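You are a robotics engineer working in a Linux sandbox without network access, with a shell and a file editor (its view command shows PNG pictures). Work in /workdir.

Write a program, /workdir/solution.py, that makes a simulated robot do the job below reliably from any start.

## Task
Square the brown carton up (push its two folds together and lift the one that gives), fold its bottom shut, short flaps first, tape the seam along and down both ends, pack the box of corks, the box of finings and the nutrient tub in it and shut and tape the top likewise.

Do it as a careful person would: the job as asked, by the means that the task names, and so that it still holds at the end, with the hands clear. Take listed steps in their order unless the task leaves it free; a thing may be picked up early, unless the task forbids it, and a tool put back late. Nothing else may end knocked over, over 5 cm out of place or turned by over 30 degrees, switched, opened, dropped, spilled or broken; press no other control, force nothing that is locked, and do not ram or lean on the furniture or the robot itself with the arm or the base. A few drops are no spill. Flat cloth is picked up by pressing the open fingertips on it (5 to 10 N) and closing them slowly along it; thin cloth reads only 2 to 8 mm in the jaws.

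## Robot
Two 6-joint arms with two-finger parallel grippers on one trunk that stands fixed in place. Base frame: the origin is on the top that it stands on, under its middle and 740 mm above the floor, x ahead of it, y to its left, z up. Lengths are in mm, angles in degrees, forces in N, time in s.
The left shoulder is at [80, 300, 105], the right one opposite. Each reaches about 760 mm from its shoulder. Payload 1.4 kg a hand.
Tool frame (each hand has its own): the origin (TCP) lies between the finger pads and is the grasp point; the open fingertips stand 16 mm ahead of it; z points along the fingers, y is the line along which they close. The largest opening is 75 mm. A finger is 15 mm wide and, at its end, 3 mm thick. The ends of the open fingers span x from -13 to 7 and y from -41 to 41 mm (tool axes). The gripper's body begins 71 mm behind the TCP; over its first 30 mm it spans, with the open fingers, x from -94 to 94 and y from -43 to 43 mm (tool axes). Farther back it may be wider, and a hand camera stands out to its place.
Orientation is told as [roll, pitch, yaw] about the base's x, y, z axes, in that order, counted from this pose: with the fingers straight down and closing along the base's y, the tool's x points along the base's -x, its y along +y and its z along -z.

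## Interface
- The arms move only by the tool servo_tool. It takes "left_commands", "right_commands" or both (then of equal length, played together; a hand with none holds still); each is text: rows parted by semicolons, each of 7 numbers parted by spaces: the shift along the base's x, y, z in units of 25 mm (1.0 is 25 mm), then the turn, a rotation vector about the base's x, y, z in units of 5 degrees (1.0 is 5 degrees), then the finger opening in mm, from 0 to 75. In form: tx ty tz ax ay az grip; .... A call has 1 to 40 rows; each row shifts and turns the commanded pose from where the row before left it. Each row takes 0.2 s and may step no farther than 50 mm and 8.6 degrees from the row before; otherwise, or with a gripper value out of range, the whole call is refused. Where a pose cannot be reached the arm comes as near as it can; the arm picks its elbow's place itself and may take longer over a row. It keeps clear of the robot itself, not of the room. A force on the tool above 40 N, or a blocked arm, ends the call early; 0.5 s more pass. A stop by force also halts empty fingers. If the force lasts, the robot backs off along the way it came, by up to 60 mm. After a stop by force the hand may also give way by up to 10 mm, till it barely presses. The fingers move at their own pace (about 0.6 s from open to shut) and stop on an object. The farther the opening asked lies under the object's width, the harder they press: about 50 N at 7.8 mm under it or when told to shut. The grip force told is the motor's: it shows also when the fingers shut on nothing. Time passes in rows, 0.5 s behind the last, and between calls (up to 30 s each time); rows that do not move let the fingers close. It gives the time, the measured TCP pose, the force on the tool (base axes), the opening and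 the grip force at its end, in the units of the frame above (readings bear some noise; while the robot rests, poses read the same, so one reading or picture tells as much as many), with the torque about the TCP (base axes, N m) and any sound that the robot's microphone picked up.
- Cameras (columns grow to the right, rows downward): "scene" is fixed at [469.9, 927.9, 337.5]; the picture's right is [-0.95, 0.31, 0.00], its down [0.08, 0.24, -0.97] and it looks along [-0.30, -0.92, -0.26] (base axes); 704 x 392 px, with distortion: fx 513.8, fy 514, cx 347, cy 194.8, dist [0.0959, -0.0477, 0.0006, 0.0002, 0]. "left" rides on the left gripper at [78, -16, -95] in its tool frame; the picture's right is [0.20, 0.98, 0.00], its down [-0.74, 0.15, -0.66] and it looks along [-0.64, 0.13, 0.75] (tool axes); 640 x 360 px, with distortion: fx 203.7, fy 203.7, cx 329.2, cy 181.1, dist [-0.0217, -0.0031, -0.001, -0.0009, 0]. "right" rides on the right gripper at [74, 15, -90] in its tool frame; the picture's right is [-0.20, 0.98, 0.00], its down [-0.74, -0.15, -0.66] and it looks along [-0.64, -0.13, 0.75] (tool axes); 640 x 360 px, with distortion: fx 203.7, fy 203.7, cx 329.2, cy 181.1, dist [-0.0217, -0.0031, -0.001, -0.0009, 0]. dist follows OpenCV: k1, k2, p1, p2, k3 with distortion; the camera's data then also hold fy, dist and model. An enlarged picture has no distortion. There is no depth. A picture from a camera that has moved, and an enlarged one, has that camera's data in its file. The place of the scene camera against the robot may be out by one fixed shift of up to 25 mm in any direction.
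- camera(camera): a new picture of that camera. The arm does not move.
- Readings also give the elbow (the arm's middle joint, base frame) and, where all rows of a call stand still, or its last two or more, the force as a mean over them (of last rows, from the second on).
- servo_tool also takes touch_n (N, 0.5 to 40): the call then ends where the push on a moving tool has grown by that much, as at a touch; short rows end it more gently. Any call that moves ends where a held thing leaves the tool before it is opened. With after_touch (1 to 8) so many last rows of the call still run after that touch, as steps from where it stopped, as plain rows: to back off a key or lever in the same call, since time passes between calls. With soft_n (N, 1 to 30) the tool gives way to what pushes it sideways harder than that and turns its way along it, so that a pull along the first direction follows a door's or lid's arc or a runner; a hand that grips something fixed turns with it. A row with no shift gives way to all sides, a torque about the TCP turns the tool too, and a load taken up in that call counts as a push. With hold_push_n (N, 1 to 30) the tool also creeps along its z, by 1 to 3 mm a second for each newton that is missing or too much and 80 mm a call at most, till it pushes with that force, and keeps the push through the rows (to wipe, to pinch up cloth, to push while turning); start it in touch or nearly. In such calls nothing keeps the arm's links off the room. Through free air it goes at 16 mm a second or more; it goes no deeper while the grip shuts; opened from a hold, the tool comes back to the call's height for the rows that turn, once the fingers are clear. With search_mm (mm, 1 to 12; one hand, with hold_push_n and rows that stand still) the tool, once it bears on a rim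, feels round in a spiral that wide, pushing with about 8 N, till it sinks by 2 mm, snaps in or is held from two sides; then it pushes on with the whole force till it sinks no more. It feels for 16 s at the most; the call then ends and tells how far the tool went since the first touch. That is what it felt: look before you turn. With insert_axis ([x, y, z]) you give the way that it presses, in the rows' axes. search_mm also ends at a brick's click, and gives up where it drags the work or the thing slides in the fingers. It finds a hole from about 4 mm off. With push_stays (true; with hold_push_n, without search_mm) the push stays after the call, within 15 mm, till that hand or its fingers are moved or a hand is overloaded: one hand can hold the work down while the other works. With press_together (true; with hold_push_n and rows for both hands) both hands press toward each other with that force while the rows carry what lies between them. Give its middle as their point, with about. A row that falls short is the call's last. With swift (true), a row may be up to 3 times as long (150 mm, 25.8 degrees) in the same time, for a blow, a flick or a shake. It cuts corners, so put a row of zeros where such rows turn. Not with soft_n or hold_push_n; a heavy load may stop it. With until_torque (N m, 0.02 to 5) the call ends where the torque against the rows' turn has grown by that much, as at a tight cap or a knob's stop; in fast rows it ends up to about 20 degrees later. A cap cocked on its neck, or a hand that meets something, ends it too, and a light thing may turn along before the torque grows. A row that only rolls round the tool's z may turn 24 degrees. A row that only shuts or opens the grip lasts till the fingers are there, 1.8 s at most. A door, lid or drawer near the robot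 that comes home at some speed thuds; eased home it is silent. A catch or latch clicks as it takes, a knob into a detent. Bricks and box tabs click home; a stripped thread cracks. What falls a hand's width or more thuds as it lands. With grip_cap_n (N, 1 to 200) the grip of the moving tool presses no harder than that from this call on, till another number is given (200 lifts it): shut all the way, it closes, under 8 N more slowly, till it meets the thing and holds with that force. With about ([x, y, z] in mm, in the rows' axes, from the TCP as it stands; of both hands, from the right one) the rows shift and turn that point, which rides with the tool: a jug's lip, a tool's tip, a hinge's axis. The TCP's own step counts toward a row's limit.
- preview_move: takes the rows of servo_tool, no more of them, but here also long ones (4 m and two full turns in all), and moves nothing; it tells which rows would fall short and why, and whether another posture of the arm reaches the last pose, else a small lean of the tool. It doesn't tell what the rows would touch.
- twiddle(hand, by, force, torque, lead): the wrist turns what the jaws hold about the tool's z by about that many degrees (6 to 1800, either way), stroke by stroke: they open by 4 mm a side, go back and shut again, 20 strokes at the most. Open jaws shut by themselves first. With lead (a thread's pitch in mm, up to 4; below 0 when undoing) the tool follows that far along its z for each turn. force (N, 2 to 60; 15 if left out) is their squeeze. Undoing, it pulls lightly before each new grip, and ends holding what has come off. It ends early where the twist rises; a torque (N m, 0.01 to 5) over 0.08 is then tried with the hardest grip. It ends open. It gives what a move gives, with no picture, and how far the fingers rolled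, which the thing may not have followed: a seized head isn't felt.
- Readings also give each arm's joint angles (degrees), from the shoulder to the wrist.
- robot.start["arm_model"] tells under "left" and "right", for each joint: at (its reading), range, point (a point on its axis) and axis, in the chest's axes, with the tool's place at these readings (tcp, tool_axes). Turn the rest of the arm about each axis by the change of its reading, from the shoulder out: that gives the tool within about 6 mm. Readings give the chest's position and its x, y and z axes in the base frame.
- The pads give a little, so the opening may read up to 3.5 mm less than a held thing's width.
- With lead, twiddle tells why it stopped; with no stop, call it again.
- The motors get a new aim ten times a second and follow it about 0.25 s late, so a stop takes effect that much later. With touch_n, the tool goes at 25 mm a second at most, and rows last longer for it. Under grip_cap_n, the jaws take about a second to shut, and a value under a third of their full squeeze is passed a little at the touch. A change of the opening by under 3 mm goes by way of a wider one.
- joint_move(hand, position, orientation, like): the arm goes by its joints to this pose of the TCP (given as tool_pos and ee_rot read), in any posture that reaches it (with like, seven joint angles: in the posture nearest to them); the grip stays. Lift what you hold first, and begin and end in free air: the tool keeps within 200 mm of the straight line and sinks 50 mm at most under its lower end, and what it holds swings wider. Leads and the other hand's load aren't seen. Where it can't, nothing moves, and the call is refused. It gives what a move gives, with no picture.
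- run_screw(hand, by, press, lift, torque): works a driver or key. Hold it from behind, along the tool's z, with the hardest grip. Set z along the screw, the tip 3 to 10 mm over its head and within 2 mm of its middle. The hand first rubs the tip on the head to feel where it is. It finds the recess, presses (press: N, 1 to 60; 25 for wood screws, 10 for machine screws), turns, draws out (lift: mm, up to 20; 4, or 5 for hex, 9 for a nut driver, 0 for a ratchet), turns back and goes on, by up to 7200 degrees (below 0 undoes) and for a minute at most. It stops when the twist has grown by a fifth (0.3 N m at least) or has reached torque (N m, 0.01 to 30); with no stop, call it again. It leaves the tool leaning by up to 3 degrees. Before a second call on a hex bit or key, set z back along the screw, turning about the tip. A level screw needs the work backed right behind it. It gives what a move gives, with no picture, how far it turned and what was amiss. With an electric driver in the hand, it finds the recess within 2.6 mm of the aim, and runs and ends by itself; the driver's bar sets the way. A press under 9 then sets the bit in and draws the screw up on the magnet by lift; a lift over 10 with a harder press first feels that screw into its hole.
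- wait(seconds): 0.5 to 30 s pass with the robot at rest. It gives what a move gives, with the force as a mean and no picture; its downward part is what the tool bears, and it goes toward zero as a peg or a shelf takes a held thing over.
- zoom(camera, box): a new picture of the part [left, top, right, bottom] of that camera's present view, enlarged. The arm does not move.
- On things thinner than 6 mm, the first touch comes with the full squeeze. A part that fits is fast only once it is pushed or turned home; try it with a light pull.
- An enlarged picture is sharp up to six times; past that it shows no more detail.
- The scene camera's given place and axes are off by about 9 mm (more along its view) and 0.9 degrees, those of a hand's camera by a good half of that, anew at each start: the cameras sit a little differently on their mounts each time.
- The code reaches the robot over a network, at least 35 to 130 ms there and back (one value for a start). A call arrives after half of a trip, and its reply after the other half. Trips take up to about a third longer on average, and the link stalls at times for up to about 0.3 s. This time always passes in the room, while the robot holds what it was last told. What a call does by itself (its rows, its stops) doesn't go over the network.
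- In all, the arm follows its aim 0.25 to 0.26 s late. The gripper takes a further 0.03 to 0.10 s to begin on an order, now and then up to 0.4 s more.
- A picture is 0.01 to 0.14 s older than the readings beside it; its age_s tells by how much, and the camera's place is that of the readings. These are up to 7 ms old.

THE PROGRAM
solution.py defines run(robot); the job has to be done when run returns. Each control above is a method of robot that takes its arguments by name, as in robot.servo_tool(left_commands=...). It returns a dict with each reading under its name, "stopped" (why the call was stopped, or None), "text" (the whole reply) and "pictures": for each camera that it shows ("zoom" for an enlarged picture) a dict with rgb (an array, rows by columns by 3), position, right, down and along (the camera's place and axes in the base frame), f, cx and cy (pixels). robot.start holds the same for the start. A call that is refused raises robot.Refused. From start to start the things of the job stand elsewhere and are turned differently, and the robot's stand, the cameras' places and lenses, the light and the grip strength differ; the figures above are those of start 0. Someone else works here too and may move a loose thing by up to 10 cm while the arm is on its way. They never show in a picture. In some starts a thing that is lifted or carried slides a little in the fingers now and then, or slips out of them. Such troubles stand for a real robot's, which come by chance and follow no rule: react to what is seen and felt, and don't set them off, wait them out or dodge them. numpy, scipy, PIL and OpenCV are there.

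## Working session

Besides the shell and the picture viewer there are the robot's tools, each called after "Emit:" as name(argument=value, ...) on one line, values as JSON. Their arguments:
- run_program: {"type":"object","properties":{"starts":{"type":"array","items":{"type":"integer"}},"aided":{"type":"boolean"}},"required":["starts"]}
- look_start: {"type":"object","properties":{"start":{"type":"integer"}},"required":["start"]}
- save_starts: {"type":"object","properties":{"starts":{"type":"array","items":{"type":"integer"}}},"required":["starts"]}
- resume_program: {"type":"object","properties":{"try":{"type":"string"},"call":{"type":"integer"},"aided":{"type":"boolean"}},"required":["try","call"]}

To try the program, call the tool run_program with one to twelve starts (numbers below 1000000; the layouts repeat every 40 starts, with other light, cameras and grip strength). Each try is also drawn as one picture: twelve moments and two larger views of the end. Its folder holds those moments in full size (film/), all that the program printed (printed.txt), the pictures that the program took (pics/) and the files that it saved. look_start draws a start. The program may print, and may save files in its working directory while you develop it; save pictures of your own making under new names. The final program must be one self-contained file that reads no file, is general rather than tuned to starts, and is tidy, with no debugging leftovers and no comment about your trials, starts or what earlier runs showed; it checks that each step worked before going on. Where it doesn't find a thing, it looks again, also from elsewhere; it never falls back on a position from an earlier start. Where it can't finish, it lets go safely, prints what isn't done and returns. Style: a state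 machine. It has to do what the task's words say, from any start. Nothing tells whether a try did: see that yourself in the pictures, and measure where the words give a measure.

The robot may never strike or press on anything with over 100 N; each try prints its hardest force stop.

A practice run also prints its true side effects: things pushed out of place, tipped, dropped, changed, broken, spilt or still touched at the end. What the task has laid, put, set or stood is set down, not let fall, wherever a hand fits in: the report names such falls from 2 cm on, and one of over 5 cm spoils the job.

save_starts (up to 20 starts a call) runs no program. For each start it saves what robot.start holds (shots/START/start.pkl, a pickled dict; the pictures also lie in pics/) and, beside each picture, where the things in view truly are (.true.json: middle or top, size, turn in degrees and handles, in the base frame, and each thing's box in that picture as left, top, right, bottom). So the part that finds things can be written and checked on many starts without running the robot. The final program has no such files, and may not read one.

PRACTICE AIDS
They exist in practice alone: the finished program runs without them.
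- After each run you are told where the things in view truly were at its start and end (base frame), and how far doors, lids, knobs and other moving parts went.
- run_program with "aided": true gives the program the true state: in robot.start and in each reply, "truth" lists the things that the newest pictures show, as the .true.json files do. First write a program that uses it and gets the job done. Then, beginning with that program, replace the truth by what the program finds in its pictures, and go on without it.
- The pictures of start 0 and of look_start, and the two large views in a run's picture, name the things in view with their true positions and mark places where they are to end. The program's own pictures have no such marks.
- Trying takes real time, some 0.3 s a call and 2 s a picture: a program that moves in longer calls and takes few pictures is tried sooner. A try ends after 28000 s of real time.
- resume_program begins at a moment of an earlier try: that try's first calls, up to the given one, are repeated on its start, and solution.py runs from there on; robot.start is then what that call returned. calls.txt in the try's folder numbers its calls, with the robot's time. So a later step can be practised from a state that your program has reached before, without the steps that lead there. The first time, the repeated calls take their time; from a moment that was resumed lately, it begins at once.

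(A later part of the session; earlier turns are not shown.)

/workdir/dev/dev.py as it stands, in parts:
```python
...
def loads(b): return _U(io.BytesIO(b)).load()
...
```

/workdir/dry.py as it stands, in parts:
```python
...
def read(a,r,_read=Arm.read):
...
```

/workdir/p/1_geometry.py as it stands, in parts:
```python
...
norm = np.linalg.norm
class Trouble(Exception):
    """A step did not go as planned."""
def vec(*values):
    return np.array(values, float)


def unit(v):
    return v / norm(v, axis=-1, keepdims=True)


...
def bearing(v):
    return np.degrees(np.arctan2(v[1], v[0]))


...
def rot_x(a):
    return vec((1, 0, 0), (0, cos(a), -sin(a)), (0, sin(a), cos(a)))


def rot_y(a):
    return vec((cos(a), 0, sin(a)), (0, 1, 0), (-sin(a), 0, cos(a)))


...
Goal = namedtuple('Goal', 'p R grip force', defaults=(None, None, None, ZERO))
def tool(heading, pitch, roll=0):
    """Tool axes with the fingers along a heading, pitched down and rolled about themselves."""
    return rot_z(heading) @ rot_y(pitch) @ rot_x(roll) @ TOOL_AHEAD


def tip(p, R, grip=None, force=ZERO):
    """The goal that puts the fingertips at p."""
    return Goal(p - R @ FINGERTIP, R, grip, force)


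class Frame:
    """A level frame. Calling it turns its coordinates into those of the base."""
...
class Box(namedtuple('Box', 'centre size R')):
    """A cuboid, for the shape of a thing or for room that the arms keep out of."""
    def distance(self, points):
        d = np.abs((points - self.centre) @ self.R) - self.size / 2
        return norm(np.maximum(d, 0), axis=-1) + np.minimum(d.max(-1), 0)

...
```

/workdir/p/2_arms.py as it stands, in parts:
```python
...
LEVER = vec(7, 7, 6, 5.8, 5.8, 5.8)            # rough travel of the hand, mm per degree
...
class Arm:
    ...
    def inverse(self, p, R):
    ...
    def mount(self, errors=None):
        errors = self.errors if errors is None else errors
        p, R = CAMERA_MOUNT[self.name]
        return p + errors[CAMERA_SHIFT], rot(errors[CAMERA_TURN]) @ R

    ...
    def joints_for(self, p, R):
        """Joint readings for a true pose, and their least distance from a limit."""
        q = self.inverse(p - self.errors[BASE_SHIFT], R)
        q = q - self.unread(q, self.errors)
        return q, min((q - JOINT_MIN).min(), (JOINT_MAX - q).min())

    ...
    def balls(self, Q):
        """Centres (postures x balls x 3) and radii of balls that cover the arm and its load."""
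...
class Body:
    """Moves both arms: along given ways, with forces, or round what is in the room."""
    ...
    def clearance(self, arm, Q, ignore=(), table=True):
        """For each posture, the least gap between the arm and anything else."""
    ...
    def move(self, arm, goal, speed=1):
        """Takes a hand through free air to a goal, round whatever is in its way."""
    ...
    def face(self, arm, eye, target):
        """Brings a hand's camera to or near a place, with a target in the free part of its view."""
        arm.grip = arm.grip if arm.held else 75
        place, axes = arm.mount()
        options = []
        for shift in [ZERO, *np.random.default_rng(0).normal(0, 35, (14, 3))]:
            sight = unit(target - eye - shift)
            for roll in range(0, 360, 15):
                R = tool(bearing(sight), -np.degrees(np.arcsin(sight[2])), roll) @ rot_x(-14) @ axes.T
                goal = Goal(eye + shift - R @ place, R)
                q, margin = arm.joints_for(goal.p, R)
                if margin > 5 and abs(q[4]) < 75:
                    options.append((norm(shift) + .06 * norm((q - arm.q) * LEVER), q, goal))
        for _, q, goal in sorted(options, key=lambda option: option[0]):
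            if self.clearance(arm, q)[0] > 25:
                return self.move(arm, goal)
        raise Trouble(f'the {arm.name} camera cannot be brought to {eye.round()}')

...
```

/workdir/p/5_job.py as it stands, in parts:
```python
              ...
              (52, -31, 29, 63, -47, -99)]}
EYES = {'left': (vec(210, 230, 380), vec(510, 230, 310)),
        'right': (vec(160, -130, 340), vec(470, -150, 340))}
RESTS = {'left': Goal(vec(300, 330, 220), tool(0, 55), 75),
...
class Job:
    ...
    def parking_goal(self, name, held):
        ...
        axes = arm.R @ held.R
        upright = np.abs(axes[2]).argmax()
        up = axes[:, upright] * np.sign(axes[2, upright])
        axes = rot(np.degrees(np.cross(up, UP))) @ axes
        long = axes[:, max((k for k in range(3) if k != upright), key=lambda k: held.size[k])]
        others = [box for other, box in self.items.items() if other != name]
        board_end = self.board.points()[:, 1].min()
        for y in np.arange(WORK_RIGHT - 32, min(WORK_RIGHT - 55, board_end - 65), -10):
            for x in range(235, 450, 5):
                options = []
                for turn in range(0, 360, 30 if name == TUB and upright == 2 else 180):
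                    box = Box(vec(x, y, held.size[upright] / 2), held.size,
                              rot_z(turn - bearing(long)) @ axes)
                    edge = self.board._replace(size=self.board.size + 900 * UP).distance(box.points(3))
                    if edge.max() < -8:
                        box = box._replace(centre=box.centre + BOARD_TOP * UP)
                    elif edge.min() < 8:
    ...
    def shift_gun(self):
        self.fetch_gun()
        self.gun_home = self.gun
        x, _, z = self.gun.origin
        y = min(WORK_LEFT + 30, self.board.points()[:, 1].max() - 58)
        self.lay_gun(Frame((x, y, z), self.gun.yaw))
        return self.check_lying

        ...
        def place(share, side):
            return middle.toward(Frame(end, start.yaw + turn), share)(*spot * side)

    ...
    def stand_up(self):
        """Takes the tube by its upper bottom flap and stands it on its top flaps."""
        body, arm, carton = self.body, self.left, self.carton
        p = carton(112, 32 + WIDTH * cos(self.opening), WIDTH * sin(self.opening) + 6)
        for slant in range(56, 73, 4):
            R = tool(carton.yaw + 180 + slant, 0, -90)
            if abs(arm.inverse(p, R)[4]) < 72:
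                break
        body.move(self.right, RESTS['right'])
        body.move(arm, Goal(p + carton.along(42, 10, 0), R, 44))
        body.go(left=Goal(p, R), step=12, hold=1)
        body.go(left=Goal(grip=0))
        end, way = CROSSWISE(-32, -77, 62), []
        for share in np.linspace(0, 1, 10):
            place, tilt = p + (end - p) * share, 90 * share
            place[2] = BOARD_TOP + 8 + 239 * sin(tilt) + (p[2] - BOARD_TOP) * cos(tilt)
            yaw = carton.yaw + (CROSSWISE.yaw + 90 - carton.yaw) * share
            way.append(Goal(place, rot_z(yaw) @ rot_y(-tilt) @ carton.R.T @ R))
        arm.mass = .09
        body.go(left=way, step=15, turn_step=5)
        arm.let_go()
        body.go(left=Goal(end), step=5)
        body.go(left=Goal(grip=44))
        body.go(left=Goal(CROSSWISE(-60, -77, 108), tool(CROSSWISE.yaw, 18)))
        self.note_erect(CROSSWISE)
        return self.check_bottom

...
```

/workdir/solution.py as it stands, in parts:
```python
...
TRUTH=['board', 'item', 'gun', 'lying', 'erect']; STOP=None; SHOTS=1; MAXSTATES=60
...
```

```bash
        roller.to(-100, 6, 20, press=3)
        roller.to(-97, 6, 20, press=7)
        roller.to(-85, 6, 20, press=8)
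        roller.to(-72, 6, 20, press=8)
        roller.trim = roller.trim * (0, 1, 1)
        roller.to(-68, 6, 16, press=4, within=14)
        self.step_aside(top)
        for x in range(-55, 100, 25):
            roller.to(x, 6, 20 + .2 * max(x, 0), press=8, within=12)
        roller.to(105, 5, 46, press=7, within=4)
        roller.to(110, 5, 50, press=2)
        roller.to(124, 6, 56, within=5)
        roller.to(133, -4, 56, within=5)
        roller.to(131, -17, 56, within=4)
        roller.to(125, -17, 56, push=-3)
        for z in (-18, -32, -46, -58, -70):
            roller.to(123, z, 56, push=-6)
        for lean in (46, 38, 30, 22):
            if 'snap' not in body.heard:
                roller.to(123, -70, lean, push=-6)
                last = lean
        roller.to(128, -70, last, within=20)
        body.go(left=[roller.goal(vec(160, 0, -55), last), roller.goal(vec(170, 0, 40), 30)], step=12)
        R = self.right.R
        body.go(right=[Goal(), tip(top(30, -58, 25), R), tip(top(10, -150, 40), R)], step=12)
        self.lay_gun(self.gun_home if self.packed and self.gun_home else self.gun)
        return self.check_tape

    def step_aside(self, top):
        """The right hand leaves the seam to the roller and holds the carton down by its edge."""
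        lifted, beside = tool(top.yaw + 62, 28), tool(top.yaw + 80, 28)
        self.body.go(right=[tip(top(64, 0, 3), lifted), tip(top(70, -10, 25), lifted)], step=8, hold=2)
        self.body.go(right=[tip(top(50, -55, 25), beside, 60), tip(top(30, -58, 2), beside),
                            tip(top(30, -58, 0), beside, 60, -14 * UP)], step=10, hold=2)

    def check_tape(self):
        views = self.inspect(self.carton(0, 0, -30))
        carton, self.flaps = self.sight.erect(views, self.carton, shut=True)
        self.note_erect(carton, 5)
        return self.finish if self.packed else self.turn_over

    # ---- Turning over and packing ----

    def turn_over(self):
        """Lifts the carton between the hands; the right one rolls it over, the left is the pivot."""
        body = self.body
        start = Frame(self.carton(0, 0, -55), self.carton.yaw)
        aloft, end = Frame((335, 40, 205), -8), Frame((*PACKING.origin[:2], 70), PACKING.yaw)

        def hands(frame, roll, force=7, gap=0, rise=0, heading=0, pitch=0):
            slope = 30 + pitch / 5
            return (tip(frame(0, 79 + gap + 7 * sin(slope), rise), tool(-75, slope), 0,
                        frame.along(0, -force, 0)),
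                    tip(frame(0, -79 - gap - 26 * sin(pitch), rise), tool(frame.yaw + 90 + heading, pitch, roll),
                        50, frame.along(0, force, 0)))

        askew = dict(heading=-17, pitch=6)
        for arm, goal in zip(body.arms, hands(start, -90, 0, 25, **askew)):
            body.move(arm, goal)
        body.go_both([hands(start, -90, 0, **askew), hands(start, -90, **askew)], step=8, hold=1)
        body.go_both([hands(start, -90, rise=20, **askew), hands(aloft, -90)], step=10, turn_step=4, hold=1)
        body.go_both([hands(aloft, roll) for roll in range(-60, 91, 30)], hold=1)
        body.go_both([hands(Frame(end(5, 0, 50), 2), 90, pitch=20), hands(end, 90, pitch=26)], step=10, hold=1)
        body.go_both([hands(end, 90, 0, pitch=26), hands(end, 90, 0, 30, 20, -10, 26)], step=10)
        self.note_erect(PACKING)
        return self.check_upright

    def check_upright(self):
        views = self.inspect(self.carton.origin)
        carton, self.flaps = self.sight.erect(views, self.carton)
        self.note_erect(carton)
        return self.pack if len(self.packed) < len(ITEMS) else self.fold_top

    def pack(self):
        body, arm, carton = self.body, self.right, self.carton
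        tub_stands = abs(self.items[TUB].R[2, 2]) > .7
        name = next(name for name in ((TUB, CORKS, FININGS) if tub_stands else (FININGS, CORKS, TUB))
                    if name not in self.packed)
        body.move(self.left, RESTS['left'])
        held = self.pick(name, packing=True)
        berth = ('left' if name == CORKS else 'end' if 'end' not in self.packed.values()
                 else 'middle' if arm.width < 42 else 'right')
        depth, forward = held.points()[:, 2].max(), held.points()[:, 0].max() if name != TUB else 25
        way = [arm.leaning(carton(-35, 0, FLAP + 35 + depth - held.centre[2]), tool(carton.yaw, 90), held.centre)]
        for x, y, z, tilt in BERTHS[berth]:
            lowest = FLOOR + 3 + depth * cos(tilt) + arm.width / 2 * abs(sin(tilt))
            place = carton(max(x, forward - 103), y, max(z, lowest) - UPRIGHT_RIM)
            way.append(arm.leaning(place, carton.R @ rot_x(tilt) @ tool(0, 90)))
        body.move(arm, way[0])
        body.go(right=way[1:], step=15, turn_step=4, hold=1)
        body.go(right=Goal(grip=min(75, arm.width + (20 if berth == 'left' else 13))))
        arm.let_go()
        body.go(right=way[-2::-1], step=20, turn_step=5)
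        body.picture(arm)
        self.packed[name] = berth
        return self.pack if len(self.packed) < len(ITEMS) else self.check_upright

    # ---- Shutting the top ----

    def fold_top(self):
        """The far short flap is bent right over; the near one is held till a long flap covers it."""
        body, left, right, carton = self.body, self.left, self.right, self.carton

        def hook(angle, force, gap=0, radius=55):
            out = vec(cos(angle), 0, sin(angle))
            place = vec(LENGTH / 2 - radius * sin(angle), 10, radius * cos(angle)) + (10 + gap) * out
            return left.leaning(carton(*place), tool(carton.yaw - 12, 68), FINGERTIP, 0,
                                -force * carton.along(*out))

        def push(angle, force, gap=0):
            out = vec(-cos(angle), 0, sin(angle))
            place = vec(42 * sin(angle) - LENGTH / 2, -22, 42 * cos(angle)) + (8 + gap) * out
            return tip(carton(*place), tool(carton.yaw + 25, 30), 0, -force * carton.along(*out))

        body.move(right, push(0, 0, 20))
        body.move(left, hook(0, 0, 12, 100))
        body.go(left=hook(0, 0, 22), step=12)
        for angle in (0, 10, 20, 35, 50, 65, 80, 95, 110):
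            force = min(1 + .2 * angle, 4)
            body.go(hook(angle, force), push(angle, 1.2 * force), step=8, hold=1)
        right.contact = vec(7, 0, -20)
        body.go(right=Goal(force=-15 * UP))
        body.go(left=[hook(angle, 4) for angle in (125, 140, 153)], step=5, hold=1)
        body.wait(6)
        body.go(left=[hook(125, 2), hook(95, 0), hook(90, 0, 30), hook(90, 0, 90)], step=15)
        body.picture(left)
        return self.fold_top_longs

    def fold_top_longs(self):
        body, left, right, carton = self.body, self.left, self.right, self.carton
        body.move(left, self.on_long_flap(left, -25, 0, 0, 25))
        body.go(left=[self.on_long_flap(left, -25, angle, radius=64 - .15 * angle) for angle in FOLDING]
                + [self.on_long_flap(left, -25, 90, 10, radius=50)], step=4, hold=1)
        body.wait(1.5)
        body.go(right=[Goal(), tip(carton(-80, -22, 25), right.R), tip(carton(-135, -40, 40), right.R)], step=12)
        right.contact = vec(0, 31, 12)
        body.move(right, self.on_long_flap(right, -3, 0, 0, 25))
        pushes = [self.on_long_flap(right, -3, angle) for angle in FOLDING] + [self.on_long_flap(right, -3, 90, 9)]
        body.go([Goal(force=goal.force * (-1, -1, 0) - 8 * UP) for goal in pushes], pushes, step=4, hold=1)
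        body.wait(5)
        self.straddle(-25)
        return self.tape

    def finish(self):
        for arm in self.body.arms:
            self.body.move(arm, RESTS[arm.name])


def run(robot):
    Job(robot).run()
E
cat > p/4_sight.py <<'E'
LENGTH, WIDTH, HEIGHT, FLAP = 220, 150, 101, 75
STILTS_RIM, UPRIGHT_RIM, FLOOR = 189, 114.8, 19.5
CORKS, FININGS, TUB = 'box of corks', 'box of finings', 'nutrient tub'
ITEMS = {CORKS: vec(92, 48, 50), FININGS: vec(75, 36, 55), TUB: vec(50, 50, 64)}
FOLDING = (0, 10, 20, 30, 40, 50, 60, 75, 88)
class Sight: pass
E
cat > dev/dev.py <<'E'


# ======================= DEV ONLY =======================
import pickle, time, traceback, copy, sys, io
np.set_printoptions(precision=1, suppress=True, linewidth=200)
class D: n=0; T={}; t=0; views=[]; states={}; track=[]; scene=None; state=''; job=None; looks=[]
def log(*a):
    with open('log.txt','a') as f: print(*a,file=f)
I=lambda v: ' '.join('%d'%round(x) for x in v)
_CL=('Job','Body','Arm','Frame','Sight','View','Roller'); _NT=('Box','Goal','Grasp')
class _P(pickle.Pickler):
    def persistent_id(s,o):
        if isinstance(o,type) and o.__name__ in _CL+_NT: return o.__name__
        if D.job and o is D.job.body.robot: return 'robot'
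class _U(pickle.Unpickler):
    def persistent_load(s,k): return None if k=='robot' else globals()[k]
def dumps(o): f=io.BytesIO(); _P(f).dump(o); return f.getvalue()
def loads(b): return _U(io.BytesIO(b)).load()
def truths(r): return {t['name'].replace('brown carton ',''):t for t in r.get('truth') or []}
_call=Body.call
def call(s,control,**k):
    D.n+=1; r=_call(s,control,**k); D.last=truths(r); D.T.update(D.last); D.t=r.get('time',D.t); D.r=r if 'left_tool_pos' in r else D.r
    for l in r['text'].split('\n'):
        if not l.startswith(('time','left_','right_','chest','taken','stops so far','left joints allow','right joints allow','heard')) and 'times; it has' not in l and l.strip(): log('   >>',l[:250])
    return r
Body.call=call
def angles(T):
    o=[]
    for n,t in sorted(T.items()):
        if n=='back wall' or n=='right wall' and 'left wall' in T: continue
        if 'now' in t and abs(t['now'])>1.5: o.append(''.join(w[0] for w in n.split()[:2])+'=%d'%t['now'])
    try:
        p,R,a,c=truth_pose(T); o.append('C(%s) y%d'%(I(c if abs(R[2,0])>.5 else p),wrap(bearing(R[:,1]),180) if abs(R[2,0])>.5 else bearing(R[:,0])))
    except Exception: pass
    return ' '.join(o)
_play=Body.play
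def play(s,paths,hold=0,**k):
    f=sys._getframe(1)
    while f.f_code.co_name in ('go','go_both','go_one','move','face','look','to'): f=f.f_back
    tag='%s:%d'%(f.f_code.co_name,f.f_lineno)
    n=max(map(len,paths.values()))
    (X,r1),(Z,r2)=[a.balls(np.array([paths[a][min(i,len(paths[a])-1)][0] for i in range(n)]) if a in paths else a.q) for a in s.arms]
    d=(norm(X[:,:,None]-Z[:,None],axis=-1)-r1[:,None]-r2).min(); w=' NEAR!%d'%d if d<5 else ''
    for a,path in paths.items():
        Q=np.array([x[0] for x in path]); M=np.minimum(Q-JOINT_MIN,JOINT_MAX-Q)
        if M.min()<2: w+=' IK!%s j%d %d'%(a.name[0],M.min(0).argmin()+1,M.min())
        B,r=a.balls(Q); z=(B[...,2]-r)[:,r>15].min()
        if z<4 and not a.held: w+=' LOW!%s%d'%(a.name[0],z)
        for name,box in list(s.obstacles.items())+list(enumerate(FURNITURE))[2:]:
            g=(box.distance(B)-r).min()
            if name!='carton' and g<3 and f.f_code.co_name not in ('pick','fetch_gun'): w+=' HIT!%s %s %d'%(a.name[0],name,g)
    try: _play(s,paths,hold,**k)
    finally:
        o=[]
        for a in s.arms:
            if a in paths or norm(a.force):
                p,R=a.pose(); x=p+R@a.contact
                o.append('%s(%s) e(%s) r(%s) w%.1f'%(a.name[0].upper(),I(x),I(x-a.p-a.R@a.contact),I(turn_of(R@a.R.T)),a.width)+(' F(%s)'%I(a.force) if norm(a.force) else ''))
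            if a in paths: D.track.append((tag,a.name,a.q,a.measured,a.drift,a.force,a.mass,a.inverse(*a.aim),a.weight_torque(a.q),paths[a][-1][0]-paths[a][max(-2,-len(paths[a]))][0],hold))
        log(' ',D.n,tag,*o,'|',angles(D.last),s.heard[7:],w)
Body.play=play
_picture=Body.picture
def picture(s,arm):
    v=_picture(s,arm); v.truth=D.last; v.n=D.n; v.state=D.state; D.views.append(v); return v
Body.picture=picture
def shot(job):
    c=D.scene
    if not SHOTS or c is None or job.carton is None: return
    d=job.body.obstacles['carton'].centre-c['position']; z=d@c['along']; u=c['cx']+c['f']*d@c['right']/z; v=c['cy']+c['f']*d@c['down']/z; w=min(350,c['f']*350/z); h=w*392/704
    u=np.clip(u,w,704-w); v=np.clip(v,h,392-h)
    r=job.body.call('zoom',camera='scene',box=[int(u-w),int(v-h),int(u+w),int(v+h)])
    if 'zoom' in r['pictures']:
        im=np.ascontiguousarray(np.array(r['pictures']['zoom']['rgb'],np.uint8)[...,::-1]); cv2.putText(im,'%d %s'%(D.n,D.state),(5,25),0,.9,(0,255,255),2); cv2.imwrite('z%04d.jpg'%D.n,im)
def flush():
    V=[]
    for v in D.views:
        w=View.__new__(View); w.__dict__={k:x for k,x in v.__dict__.items() if k!='clear' and not k.startswith('_')}; w.rgb=cv2.imencode('.png',v.rgb)[1]; V.append(w)
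    open('data.pkl','wb').write(dumps(dict(views=V,states=D.states,track=D.track,arms=D.job.body.arms,looks=D.looks)))
_enter=Job.enter
def enter(s,state):
    D.state=state.__name__
    if D.state.startswith('check') or D.state in ('tape','finish','fold_top_longs'): shot(s)
    D.states[D.n]=dumps((s,D.state,D.T,D.scene,{k:v for k,v in D.r.items() if k not in ('pictures','truth')})); log('==',D.n,D.state,'t=%d'%D.t,'real %d'%(time.time()-D.t0))
    if D.state==STOP or len(D.states)>MAXSTATES: return None
    return _enter(s,state)
Job.enter=enter
def truth_pose(T):
    a=T['left wall']['now'] if 'left wall' in T else T['right wall']['now'] if 'right wall' in T else 180-T['back wall']['now']
    d=vec(0,cos(a),sin(a)); n=vec(0,sin(a),-cos(a)); o=vec(0,0,2); M={'front':ZERO,'left':o+vec(0,-110,0)+75*d-2*n,'right':o+vec(0,110,0)+75*d+2*n,'back':2*o+150*d}; X=[]; Y=[]
    for k,t in T.items():
        w=k.split()
        if k=='brown carton': X.append(M['front']); Y.append(t['centre'])
        elif k=='inside': X.append(vec(44.5,0,77)); Y.append(t['top'])
        elif w[-1]=='wall': X.append(M[w[0]]); Y.append(t['centre'])
        elif w[-1]=='flap': X.append(M[w[0]]+vec((47 if w[0] in('left','right') else 50.5)*(1 if w[1]=='bottom' else -1),0,0)); Y.append(t['pivot'])
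    X=vec(*X); Y=vec(*Y); assert np.linalg.svd(X-X.mean(0))[1][1]>10
    R=Rotation.align_vectors(Y-Y.mean(0),X-X.mean(0))[0].as_matrix(); p=Y.mean(0)-R@X.mean(0)
    return p,R,a,p+R@(o+75*d)
def merged(views):
    T={}
    for v in views: T.update(v.truth)
    return T
class Truth:
    def board(s,views): t=merged(views)['packing board']; return Box(vec(*t['centre']),vec(*t['size']),rot_z(t['yaw']))
    def item(s,name,views,guess=None):
        t=merged(views).get(name) or D.T[name]; R=rot_z(t['yaw'])
        if t['tilt']>60: R=R@rot_x(90)
        return Box(vec(*t['centre']),ITEMS[name],R)
    def gun(s,views,guess=None): t=merged(views).get('red tape gun') or D.T['red tape gun']; return Frame(t['centre'],t['yaw'])
    def lying(s,views,guess=None,opening=0): p,R,a,c=truth_pose(merged(views)); return Frame((*p[:2],12),bearing(R[:,0])),a
    def erect(s,views,guess,shut=False):
        T=merged(views); p,R,a,c=truth_pose(T); F=Frame((*c[:2],guess.origin[2]),guess.yaw+wrap(bearing(R[:,1])-guess.yaw,180)); fl={}
        for k,t in T.items():
            if k.endswith('flap') and t['pivot'][2]>c[2]:
                x,y,_=F.local(vec(*t['pivot'])); fl[('far' if x>0 else 'near') if abs(x)>abs(y) else 'left' if y>0 else 'right']=t['now']
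        log('   erect',I(F.origin),'%.1f'%F.yaw,'z%d a%d'%(c[2],a),fl); return F,fl
for _k in TRUTH: setattr(Sight,_k,getattr(Truth,_k))
def run(robot):
    D.t0=time.time(); D.r=robot.start; D.last=truths(robot.start); D.T.update(D.last)
    if RESUME:
        job,name,T,D.scene,D.r=loads(RESUME[1]); D.n=RESUME[0]; D.T.update(T); job.body.robot=robot; D.job=job
        first=getattr(job,RESUME[2] or name)
    else:
        D.job=job=Job(robot); D.scene={k:v for k,v in robot.start['pictures']['scene'].items() if k!='rgb'}; first=job.survey
    try:
        state=first
        while state: state=job.enter(state)
    except Exception as e:
        log('TROUBLE!',traceback.format_exc()[-900:] if not isinstance(e,Trouble) else e); print('FAILED in',D.state,e); D.state+='!'; shot(job)
    flush()
E
cat > build.py <<'E'
#!/usr/bin/env python3
"""build.py [final] [truth=a,b|all] [resume=RUN:CALL[:state]] [stop=state] [shots=0] [extra=file]"""
import sys,glob,pickle,io
o=dict(a.split('=') if '=' in a else (a,1) for a in sys.argv[1:])
src=''.join(open(f).read() for f in sorted(glob.glob('/workdir/p/*.py')))
if 'final' not in o:
    tr=o.get('truth',''); tr=['board','item','gun','lying','erect'] if tr=='all' else [x for x in tr.split(',') if x]
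    dev=open('/workdir/dev/dev.py').read(); res=None
    if 'resume' in o:
        r=o['resume'].split(':'); G=dict(TRUTH=[]); exec(src+dev,G)
        res=(int(r[1]),G['loads'](open(glob.glob('/workdir/runs/%s*/data.pkl'%r[0])[0],'rb').read())['states'][int(r[1])],r[2] if len(r)>2 else None)
    src+='\n\nTRUTH=%r; STOP=%r; SHOTS=%s; MAXSTATES=%s\nRESUME=%r\n'%(tr,o.get('stop'),o.get('shots',1),o.get('max',60),res)+dev+(open(o['extra']).read() if 'extra' in o else '')
open(o.get('out','/workdir/solution.py'),'w').write(src); compile(src,'solution.py','exec')
E
chmod +x build.py
cat > dry.py <<'E'
# kinematic dry run of solution.py on a start: arms go exactly where told, things are where expected
import os,pickle,sys,json
sys.path.insert(0,'/workdir'); os.chdir('/workdir'); from tr import things
s=sys.argv[1]; T={k.replace('brown carton ',''):v for k,v in things(s).items()}
src=open('/workdir/solution.py').read(); os.makedirs('/tmp/dry%s'%s,exist_ok=True); os.chdir('/tmp/dry%s'%s); open('log.txt','w'); exec(compile(src,'/workdir/solution.py','exec'))
st=pickle.load(open('/workdir/shots/%s/start.pkl'%s,'rb')); st.update(text='',stopped=None)
class Fake:
    Refused=KeyError; start=st
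    def __getattr__(s,n): return lambda **k: st
def read(a,r,_read=Arm.read):
    if not hasattr(a,'q'): return _read(a,r)
    a.measured=a.q
    if a.grip>0: a.width=a.grip
    elif not a.held:
        a.width=2; j=D.job
        for n,b in j.items.items():
            if b.distance(a.p)<3: a.width=np.abs(a.R[:,1]@b.R)@b.size if n!=TUB else 50
        if norm(j.gun(*GUN_GRASP)-a.p)<9: a.width=22
Arm.read=read; calibrate=lambda *a: True; flush=lambda:0
class V: truth=T
T.setdefault('packing board',dict(centre=[335,-13,6],size=[860,330,12],yaw=89)); bc=T['packing board']['centre']
T.setdefault('red tape gun',dict(centre=[bc[0],bc[1]+313,41],yaw=-176))
for n in ITEMS: T.setdefault(n,dict(centre=[170,bc[1]-300,40],yaw=80,tilt=0))
rng=np.random.default_rng(int(s)); J=float(sys.argv[2]) if len(sys.argv)>2 else 0
jit=lambda F: Frame(F.origin+J*vec(*rng.uniform(-10,10,2),0),F.yaw+J*rng.uniform(-4,4))
Sight.board=lambda s,v: Truth().board([V]); Sight.item=lambda s,n,v,g=None: g or Truth().item(n,[V]); Sight.gun=lambda s,v,g=None: g or Truth().gun([V])
Sight.lying=lambda s,v,g=None,o=0: (jit(g),o) if g else Truth().lying([V])
def erect(s,v,g,shut=False):
    k=90*any(loads(x)[1]=='fold_bottom_shorts' for x in D.states.values()); return jit(g),dict(near=k,far=k,left=90*shut,right=90*shut)
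Sight.erect=erect
if os.path.exists('/workdir/dev/dryextra.py'): exec(open('/workdir/dev/dryextra.py').read())
run(Fake()); L=open('log.txt').read().split('\n')
print(s,'calls',D.n,D.state,'; '.join(l.split()[1]+l.split('|')[1].rstrip() if '|' in l else l for l in L if '!' in l)[:1500])
if 'Error' in L[-3]+L[-2]: print('\n'.join(L[-12:]))
E
./build.py truth=all && time python3 dry.py 11
```

```text
FAILED in check_lying there is no free way for the right arm
11 calls 177 check_lying! square_up:998    HIT!l gun -7 HIT!r nutrient tub -4; square_up:1001    HIT!l gun -11 HIT!r nutrient tub -1; square_up:1001    HIT!l gun -11 HIT!r nutrient tub 2; square_up:1001    HIT!l gun -11 HIT!r nutrient tub 2; square_up:1001    HIT!l gun -10 HIT!r nutrient tub 2; square_up:1001    HIT!l gun -7 HIT!r nutrient tub 2; square_up:1001    HIT!l gun -1 HIT!r nutrient tub 2; square_up:1001    HIT!r nutrient tub 2; square_up:1001    HIT!r nutrient tub 2; square_up:1001    HIT!r nutrient tub 2; square_up:1002    HIT!r nutrient tub 2; square_up:1004    HIT!r nutrient tub 2; TROUBLE! there is no free way for the right arm
real	0m3.351s
user	0m3.368s
sys	0m0.097s
```

```bash
cd /workdir && cat > lib.py <<'E'
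import pickle,time,glob,sys,os
exec(compile(''.join(open(f).read() for f in sorted(glob.glob('/workdir/p/*.py'))),'all','exec')); TRUTH=[]; exec(open('/workdir/dev/dev.py').read())
class R0: start=pickle.load(open('/workdir/shots/11/start.pkl','rb'))
B=Body(R0)
def load(run):
    d=loads(open(glob.glob('/workdir/runs/%s*/data.pkl'%run)[0],'rb').read()); A={a.name:a for a in d['arms']}
    for v in d['views']: v.rgb=cv2.imdecode(v.rgb,1); v.place(A[v.hand])
    return d
def show(ims,cols=2,scale=1,out='/workdir/pics/a.png'):
    ims=[cv2.resize(np.clip(i if i.ndim==3 else np.dstack([i]*3),0,255).astype(np.uint8),None,fx=scale,fy=scale,interpolation=cv2.INTER_AREA if scale<1 else cv2.INTER_CUBIC) for i in ims]
    h=max(i.shape[0] for i in ims); w=max(i.shape[1] for i in ims); W=np.zeros((h*-(-len(ims)//cols),w*cols,3),np.uint8)
    for k,i in enumerate(ims): W[k//cols*h:,k%cols*w:][:i.shape[0],:i.shape[1]]=i
    cv2.imwrite(out,W[...,::-1])
E
cat > t.py <<'E'
exec(open('lib.py').read())
L,R=B.arms; L.grip=60; R.grip=0
row=lambda top,x1: Box(vec((170+x1)/2,-322,top/2),vec(x1-170,52,top),np.eye(3))
G=Frame((335,362,41),-176); gun=[Box(G(38,6,0),vec(100,100,58),G.R),Box(G(38,6,0),vec(80,110,58),G.R),Box(G(-88,-17,0),vec(130,22,36),G.R),Box(G(110,-30,0),vec(90,60,58),G.R)]
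def gap(a,g,boxes):
    q,m=a.joints_for(g.p,g.R); X,r=a.balls(q); return round(m),round(min((b.distance(X)-r).min() for b in boxes))
for x,y,yaw in itertools.product((315,335),(-70,-40,-10,15),(15,22,30)):
    C=Frame((x,y,12),yaw); o=[]
    for hd in (92,102): g=tip(C(0,-125,0),tool(hd,31,90)); o.append((gap(R,g,[row(64,450)]),gap(R,g,[row(64,425)])[1]))
    l=gap(L,tip(C(0,280,3),tool(yaw-90,60)),gun); l2=gap(L,tip(C(0,20,100),tool(yaw-90,45)),gun)[0]
    a5=[round(L.inverse(C(112,40,156),tool(yaw+180+s,0,-90))[4]) for s in (60,70)]; m=round(L.joints_for(C(154,50,156),tool(yaw+250,0,-90))[1])
    print(x,y,yaw,'R',o,'L',l,l2,'stand',a5,m,'tip y',round(C(0,-125,0)[1]),'xmax',round(C(125,-114,0)[0]))
E
python3 t.py
```

```text
315 -70 15 R [((30, -21), -21), ((19, -14), -14)] L (29, 7) 63 stand [-86, -76] 8 tip y -191 xmax 465
315 -70 22 R [((30, -17), -17), ((18, -9), -9)] L (23, 36) 65 stand [-80, -70] 13 tip y -186 xmax 474
315 -70 30 R [((29, -11), -11), ((17, -4), 2)] L (19, 75) 64 stand [-73, -63] 20 tip y -178 xmax 480
315 -40 15 R [((29, -4), -4), ((26, -3), 0)] L (30, -13) 63 stand [-89, -80] 4 tip y -161 xmax 465
315 -40 22 R [((29, -2), -2), ((25, 3), 4)] L (23, 17) 61 stand [-84, -74] 9 tip y -156 xmax 474
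315 -40 30 R [((29, 2), 2), ((24, 9), 15)] L (18, 52) 59 stand [-78, -67] 15 tip y -148 xmax 480
315 -10 15 R [((29, 7), 13), ((30, 11), 18)] L (31, -13) 59 stand [-87, -84] 1 tip y -131 xmax 465
315 -10 22 R [((29, 15), 17), ((29, 20), 22)] L (24, 1) 56 stand [-88, -79] 5 tip y -126 xmax 474
315 -10 30 R [((29, 19), 19), ((29, 23), 31)] L (19, 35) 55 stand [-82, -72] 11 tip y -118 xmax 480
315 15 15 R [((29, 23), 23), ((29, 30), 30)] L (31, -21) 56 stand [-84, -87] -109 tip y -106 xmax 465
315 15 22 R [((29, 26), 26), ((29, 33), 35)] L (25, -10) 54 stand [-89, -82] 2 tip y -101 xmax 474
315 15 30 R [((29, 31), 31), ((29, 39), 45)] L (20, 30) 52 stand [-86, -76] 7 tip y -93 xmax 480
335 -70 15 R [((30, -20), -20), ((16, -13), -12)] L (33, 8) 62 stand [-87, -77] 7 tip y -191 xmax 485
335 -70 22 R [((30, -17), -16), ((15, -9), -1)] L (26, 26) 65 stand [-81, -71] 13 tip y -186 xmax 494
335 -70 30 R [((29, -11), -2), ((14, 0), 8)] L (21, 67) 67 stand [-74, -64] 19 tip y -178 xmax 500
335 -40 15 R [((29, -4), -4), ((23, 1), 3)] L (33, -13) 62 stand [-90, -81] 4 tip y -161 xmax 485
335 -40 22 R [((29, -2), -1), ((22, 4), 13)] L (26, 0) 64 stand [-85, -75] 9 tip y -156 xmax 494
335 -40 30 R [((29, 2), 8), ((21, 13), 27)] L (20, 40) 62 stand [-78, -68] 15 tip y -148 xmax 500
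335 -10 15 R [((29, 14), 14), ((30, 18), 22)] L (34, -13) 60 stand [-86, -84] 0 tip y -131 xmax 485
335 -10 22 R [((29, 17), 17), ((29, 21), 30)] L (27, -5) 60 stand [-88, -79] 5 tip y -126 xmax 494
335 -10 30 R [((29, 19), 24), ((28, 29), 43)] L (20, 19) 58 stand [-82, -73] 11 tip y -118 xmax 500
335 15 15 R [((29, 23), 23), ((29, 30), 33)] L (33, -21) 58 stand [-83, -88] -99 tip y -106 xmax 485
335 15 22 R [((29, 26), 27), ((29, 34), 42)] L (28, -21) 57 stand [-88, -83] 2 tip y -101 xmax 494
335 15 30 R [((29, 31), 35), ((29, 43), 55)] L (21, 12) 55 stand [-86, -76] 7 tip y -93 xmax 500
```

```bash
cd /workdir && sed -i 's/^SQUARING = .*/SQUARING = Frame((335, -28, BOARD_TOP), 24)/; s/^WORK_RIGHT, WORK_LEFT = .*/WORK_RIGHT, WORK_LEFT = -290, 385/; s/y = min(WORK_LEFT + 30, self.board.points()\[:, 1\].max() - 58)/y = min(WORK_LEFT + 20, self.board.points()[:, 1].max() - 38)/; s/for x in range(235, 450, 5)/for x in range(215, 450, 5)/; s/for slant in range(56, 73, 4)/for slant in range(55, 71, 5)/' p/5_job.py && ./build.py truth=all && for s in 11 1; do python3 dry.py $s & done; wait
```

```text
FAILED in check_lying the left camera cannot be brought to [210. 230. 380.]
1 calls 131 check_lying! TROUBLE! the left camera cannot be brought to [210. 230. 380.]
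FAILED in check_lying the left camera cannot be brought to [510. 230. 310.]
11 calls 191 check_lying! TROUBLE! the left camera cannot be brought to [510. 230. 310.]
```

```bash
cd /workdir && python3 - <<'E'
s=open('p/2_arms.py').read()
a=s.index("        options = []\n        for shift in"); b=s.index("        raise Trouble(f'the {arm.name} camera")
s=s[:a]+'''        for spread in (20, 50, 100):
            options = []
            for shift, aside, roll in itertools.product(
                    np.random.default_rng(0).normal(0, spread, (12, 3)), (0, -15, 15), range(0, 360, 15)):
                sight = unit(target - eye - shift)
                R = (tool(bearing(sight), -np.degrees(np.arcsin(sight[2])), roll)
                     @ rot_y(aside) @ rot_x(-12) @ axes.T)
                goal = Goal(eye + shift - R @ place, R)
                q, margin = arm.joints_for(goal.p, R)
                if margin > 5 and abs(q[4]) < 75:
                    options.append((norm(shift) + abs(aside) + .06 * norm((q - arm.q) * LEVER), q, goal))
            for _, q, goal in sorted(options, key=lambda option: option[0]):
                if self.clearance(arm, q)[0] > 25:
                    return self.move(arm, goal)
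'''+s[b:]
open('p/2_arms.py','w').write(s)
E
cat > t.py <<'E'
exec(open('lib.py').read())
for arm,ys in ((B.left,(120,200,280)),(B.right,(-60,-140,-220))):
  place,axes=arm.mount()
  for tg in (vec(310,30,20),vec(330,30,150)):
    print(arm.name,tg)
    for z in (260,330,400):
        row=[]
        for y in ys:
            for x in (150,230,330,430,510):
                eye=vec(x,y,z); sight=unit(tg-eye); n=0
                for roll in range(0,360,15):
                    R=tool(bearing(sight),-np.degrees(np.arcsin(sight[2])),roll)@rot_x(-12)@axes.T; q,m=arm.joints_for(eye-R@place,R); n+=m>5 and abs(q[4])<75
                row.append('%2d'%n)
            row.append('|')
        print(z,*row)
E
python3 t.py;  ./build.py truth=all && for s in 11 1; do python3 dry.py $s & done; wait
```

```text
left [310.  30.  20.]
260 15 12  6  1  0 | 20 15  7  1  0 |  8  9  4  0  0 |
330  8  6  3  0  0 |  7  8  3  0  0 |  0  5  1  0  0 |
400  2  1  0  0  0 |  0  2  0  0  0 |  0  0  0  0  0 |
left [330.  30. 150.]
260 16 17  9  0  0 | 16 15  5  0  0 |  9  8  3  0  0 |
330 10  9  4  0  0 | 12 10  5  1  0 |  2  5  2  0  0 |
400  5  4  1  0  0 |  4  4  2  0  0 |  0  2  0  0  0 |
right [310.  30.  20.]
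260 11 11  7  1  0 | 19 16  8  1  0 | 19 11  5  1  0 |
330  6  6  3  0  0 |  9  8  4  0  0 |  6  7  4  0  0 |
400  3  3  1  0  0 |  5  4  1  0  0 |  0  2  1  0  0 |
right [330.  30. 150.]
260 15 17  8  0  0 | 17 16  6  0  0 | 14 13  6  0  0 |
330  9  8  4  0  0 | 11 10  6  1  0 | 10  6  3  0  0 |
400  4  4  3  0  0 |  5  5  2  0  0 |  2  5  2  0  0 |
FAILED in check_bottom the right camera cannot be brought to [ 470. -150.  340.]
1 calls 201 check_bottom! TROUBLE! the right camera cannot be brought to [ 470. -150.  340.]
FAILED in check_bottom the right camera cannot be brought to [ 470. -150.  340.]
11 calls 212 check_bottom! TROUBLE! the right camera cannot be brought to [ 470. -150.  340.]
```

```bash
cd /workdir && python3 - <<'E'
s=open('p/5_job.py').read()
s=s.replace("(vec(210, 230, 380), vec(510, 230, 310))","(vec(190, 210, 360), vec(390, 210, 330))").replace("(vec(160, -130, 340), vec(470, -150, 340))","(vec(160, -130, 340), vec(390, -150, 330))")
open('p/5_job.py','w').write(s)
E
./build.py truth=all && for s in 11 1; do python3 dry.py $s & done; wait
```

```text
FAILED in check_bottom the right camera cannot be brought to [ 390. -150.  330.]
1 calls 199 check_bottom! TROUBLE! the right camera cannot be brought to [ 390. -150.  330.]
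FAILED in check_bottom the right camera cannot be brought to [ 390. -150.  330.]
11 calls 210 check_bottom! TROUBLE! the right camera cannot be brought to [ 390. -150.  330.]
```

```bash
cd /workdir && python3 - <<'E'
s=open('p/5_job.py').read()
s=s.replace("(vec(190, 210, 360), vec(390, 210, 330))","(vec(160, 220, 370), vec(370, 250, 330))").replace("(vec(160, -130, 340), vec(390, -150, 330))","(vec(150, -150, 360), vec(370, -230, 330))")
open('p/5_job.py','w').write(s)
E
./build.py truth=all && for s in 11 1; do python3 dry.py $s & done; wait
```

```text
1 calls 495 finish tape:1148    NEAR!1; tape:1148    NEAR!1; tape:1162    IK!l j3 -1; lay_gun:932    IK!l j3 1; tape:1148    NEAR!1; tape:1148    NEAR!0
11 calls 506 finish tape:1148    NEAR!1; tape:1148    NEAR!1; tape:1162    IK!l j3 -1; tape:1148    NEAR!1; tape:1148    NEAR!0
```

```bash
cd /workdir && sed -i 's/\[roller.goal(vec(160, 0, -55), last), roller.goal(vec(170, 0, 40), 30)\]/[roller.goal(vec(155, 0, -60), last), roller.goal(vec(160, 20, 35), 22)]/' p/5_job.py && ./build.py truth=all stop=check_bottom && time (seq 0 39 | xargs -P2 -I{} sh -c 'python3 dry.py {} 2>&1 | tail -3 | cut -c1-260' | grep -v "check_bottom $")
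```

```text
3 calls 184 check_bottom square_up:1000    HIT!l gun 0; square_up:1003    HIT!l gun -3; square_up:1003    HIT!l gun -3; square_up:1003    HIT!l gun -3; square_up:1003    HIT!l gun -3; square_up:1003    HIT!l gun -1
FAILED in make_room the box of finings is not in the fingers
26 calls 125 make_room! TROUBLE! the box of finings is not in the fingers
FAILED in make_room there is no room to set the nutrient tub aside
35 calls 126 make_room! TROUBLE! there is no room to set the nutrient tub aside
37 calls 204 check_bottom square_up:1000    HIT!l gun -8; square_up:1003    HIT!l gun -13; square_up:1003    HIT!l gun -13; square_up:1003    HIT!l gun -13; square_up:1003    HIT!l gun -12; square_up:1003    HIT!l gun -8; square_up:1003    HIT!l gun -2
real	1m26.259s
user	2m46.439s
sys	0m3.011s
```

```bash
cd /workdir && ./build.py truth=all
```

```text
(no output)
```

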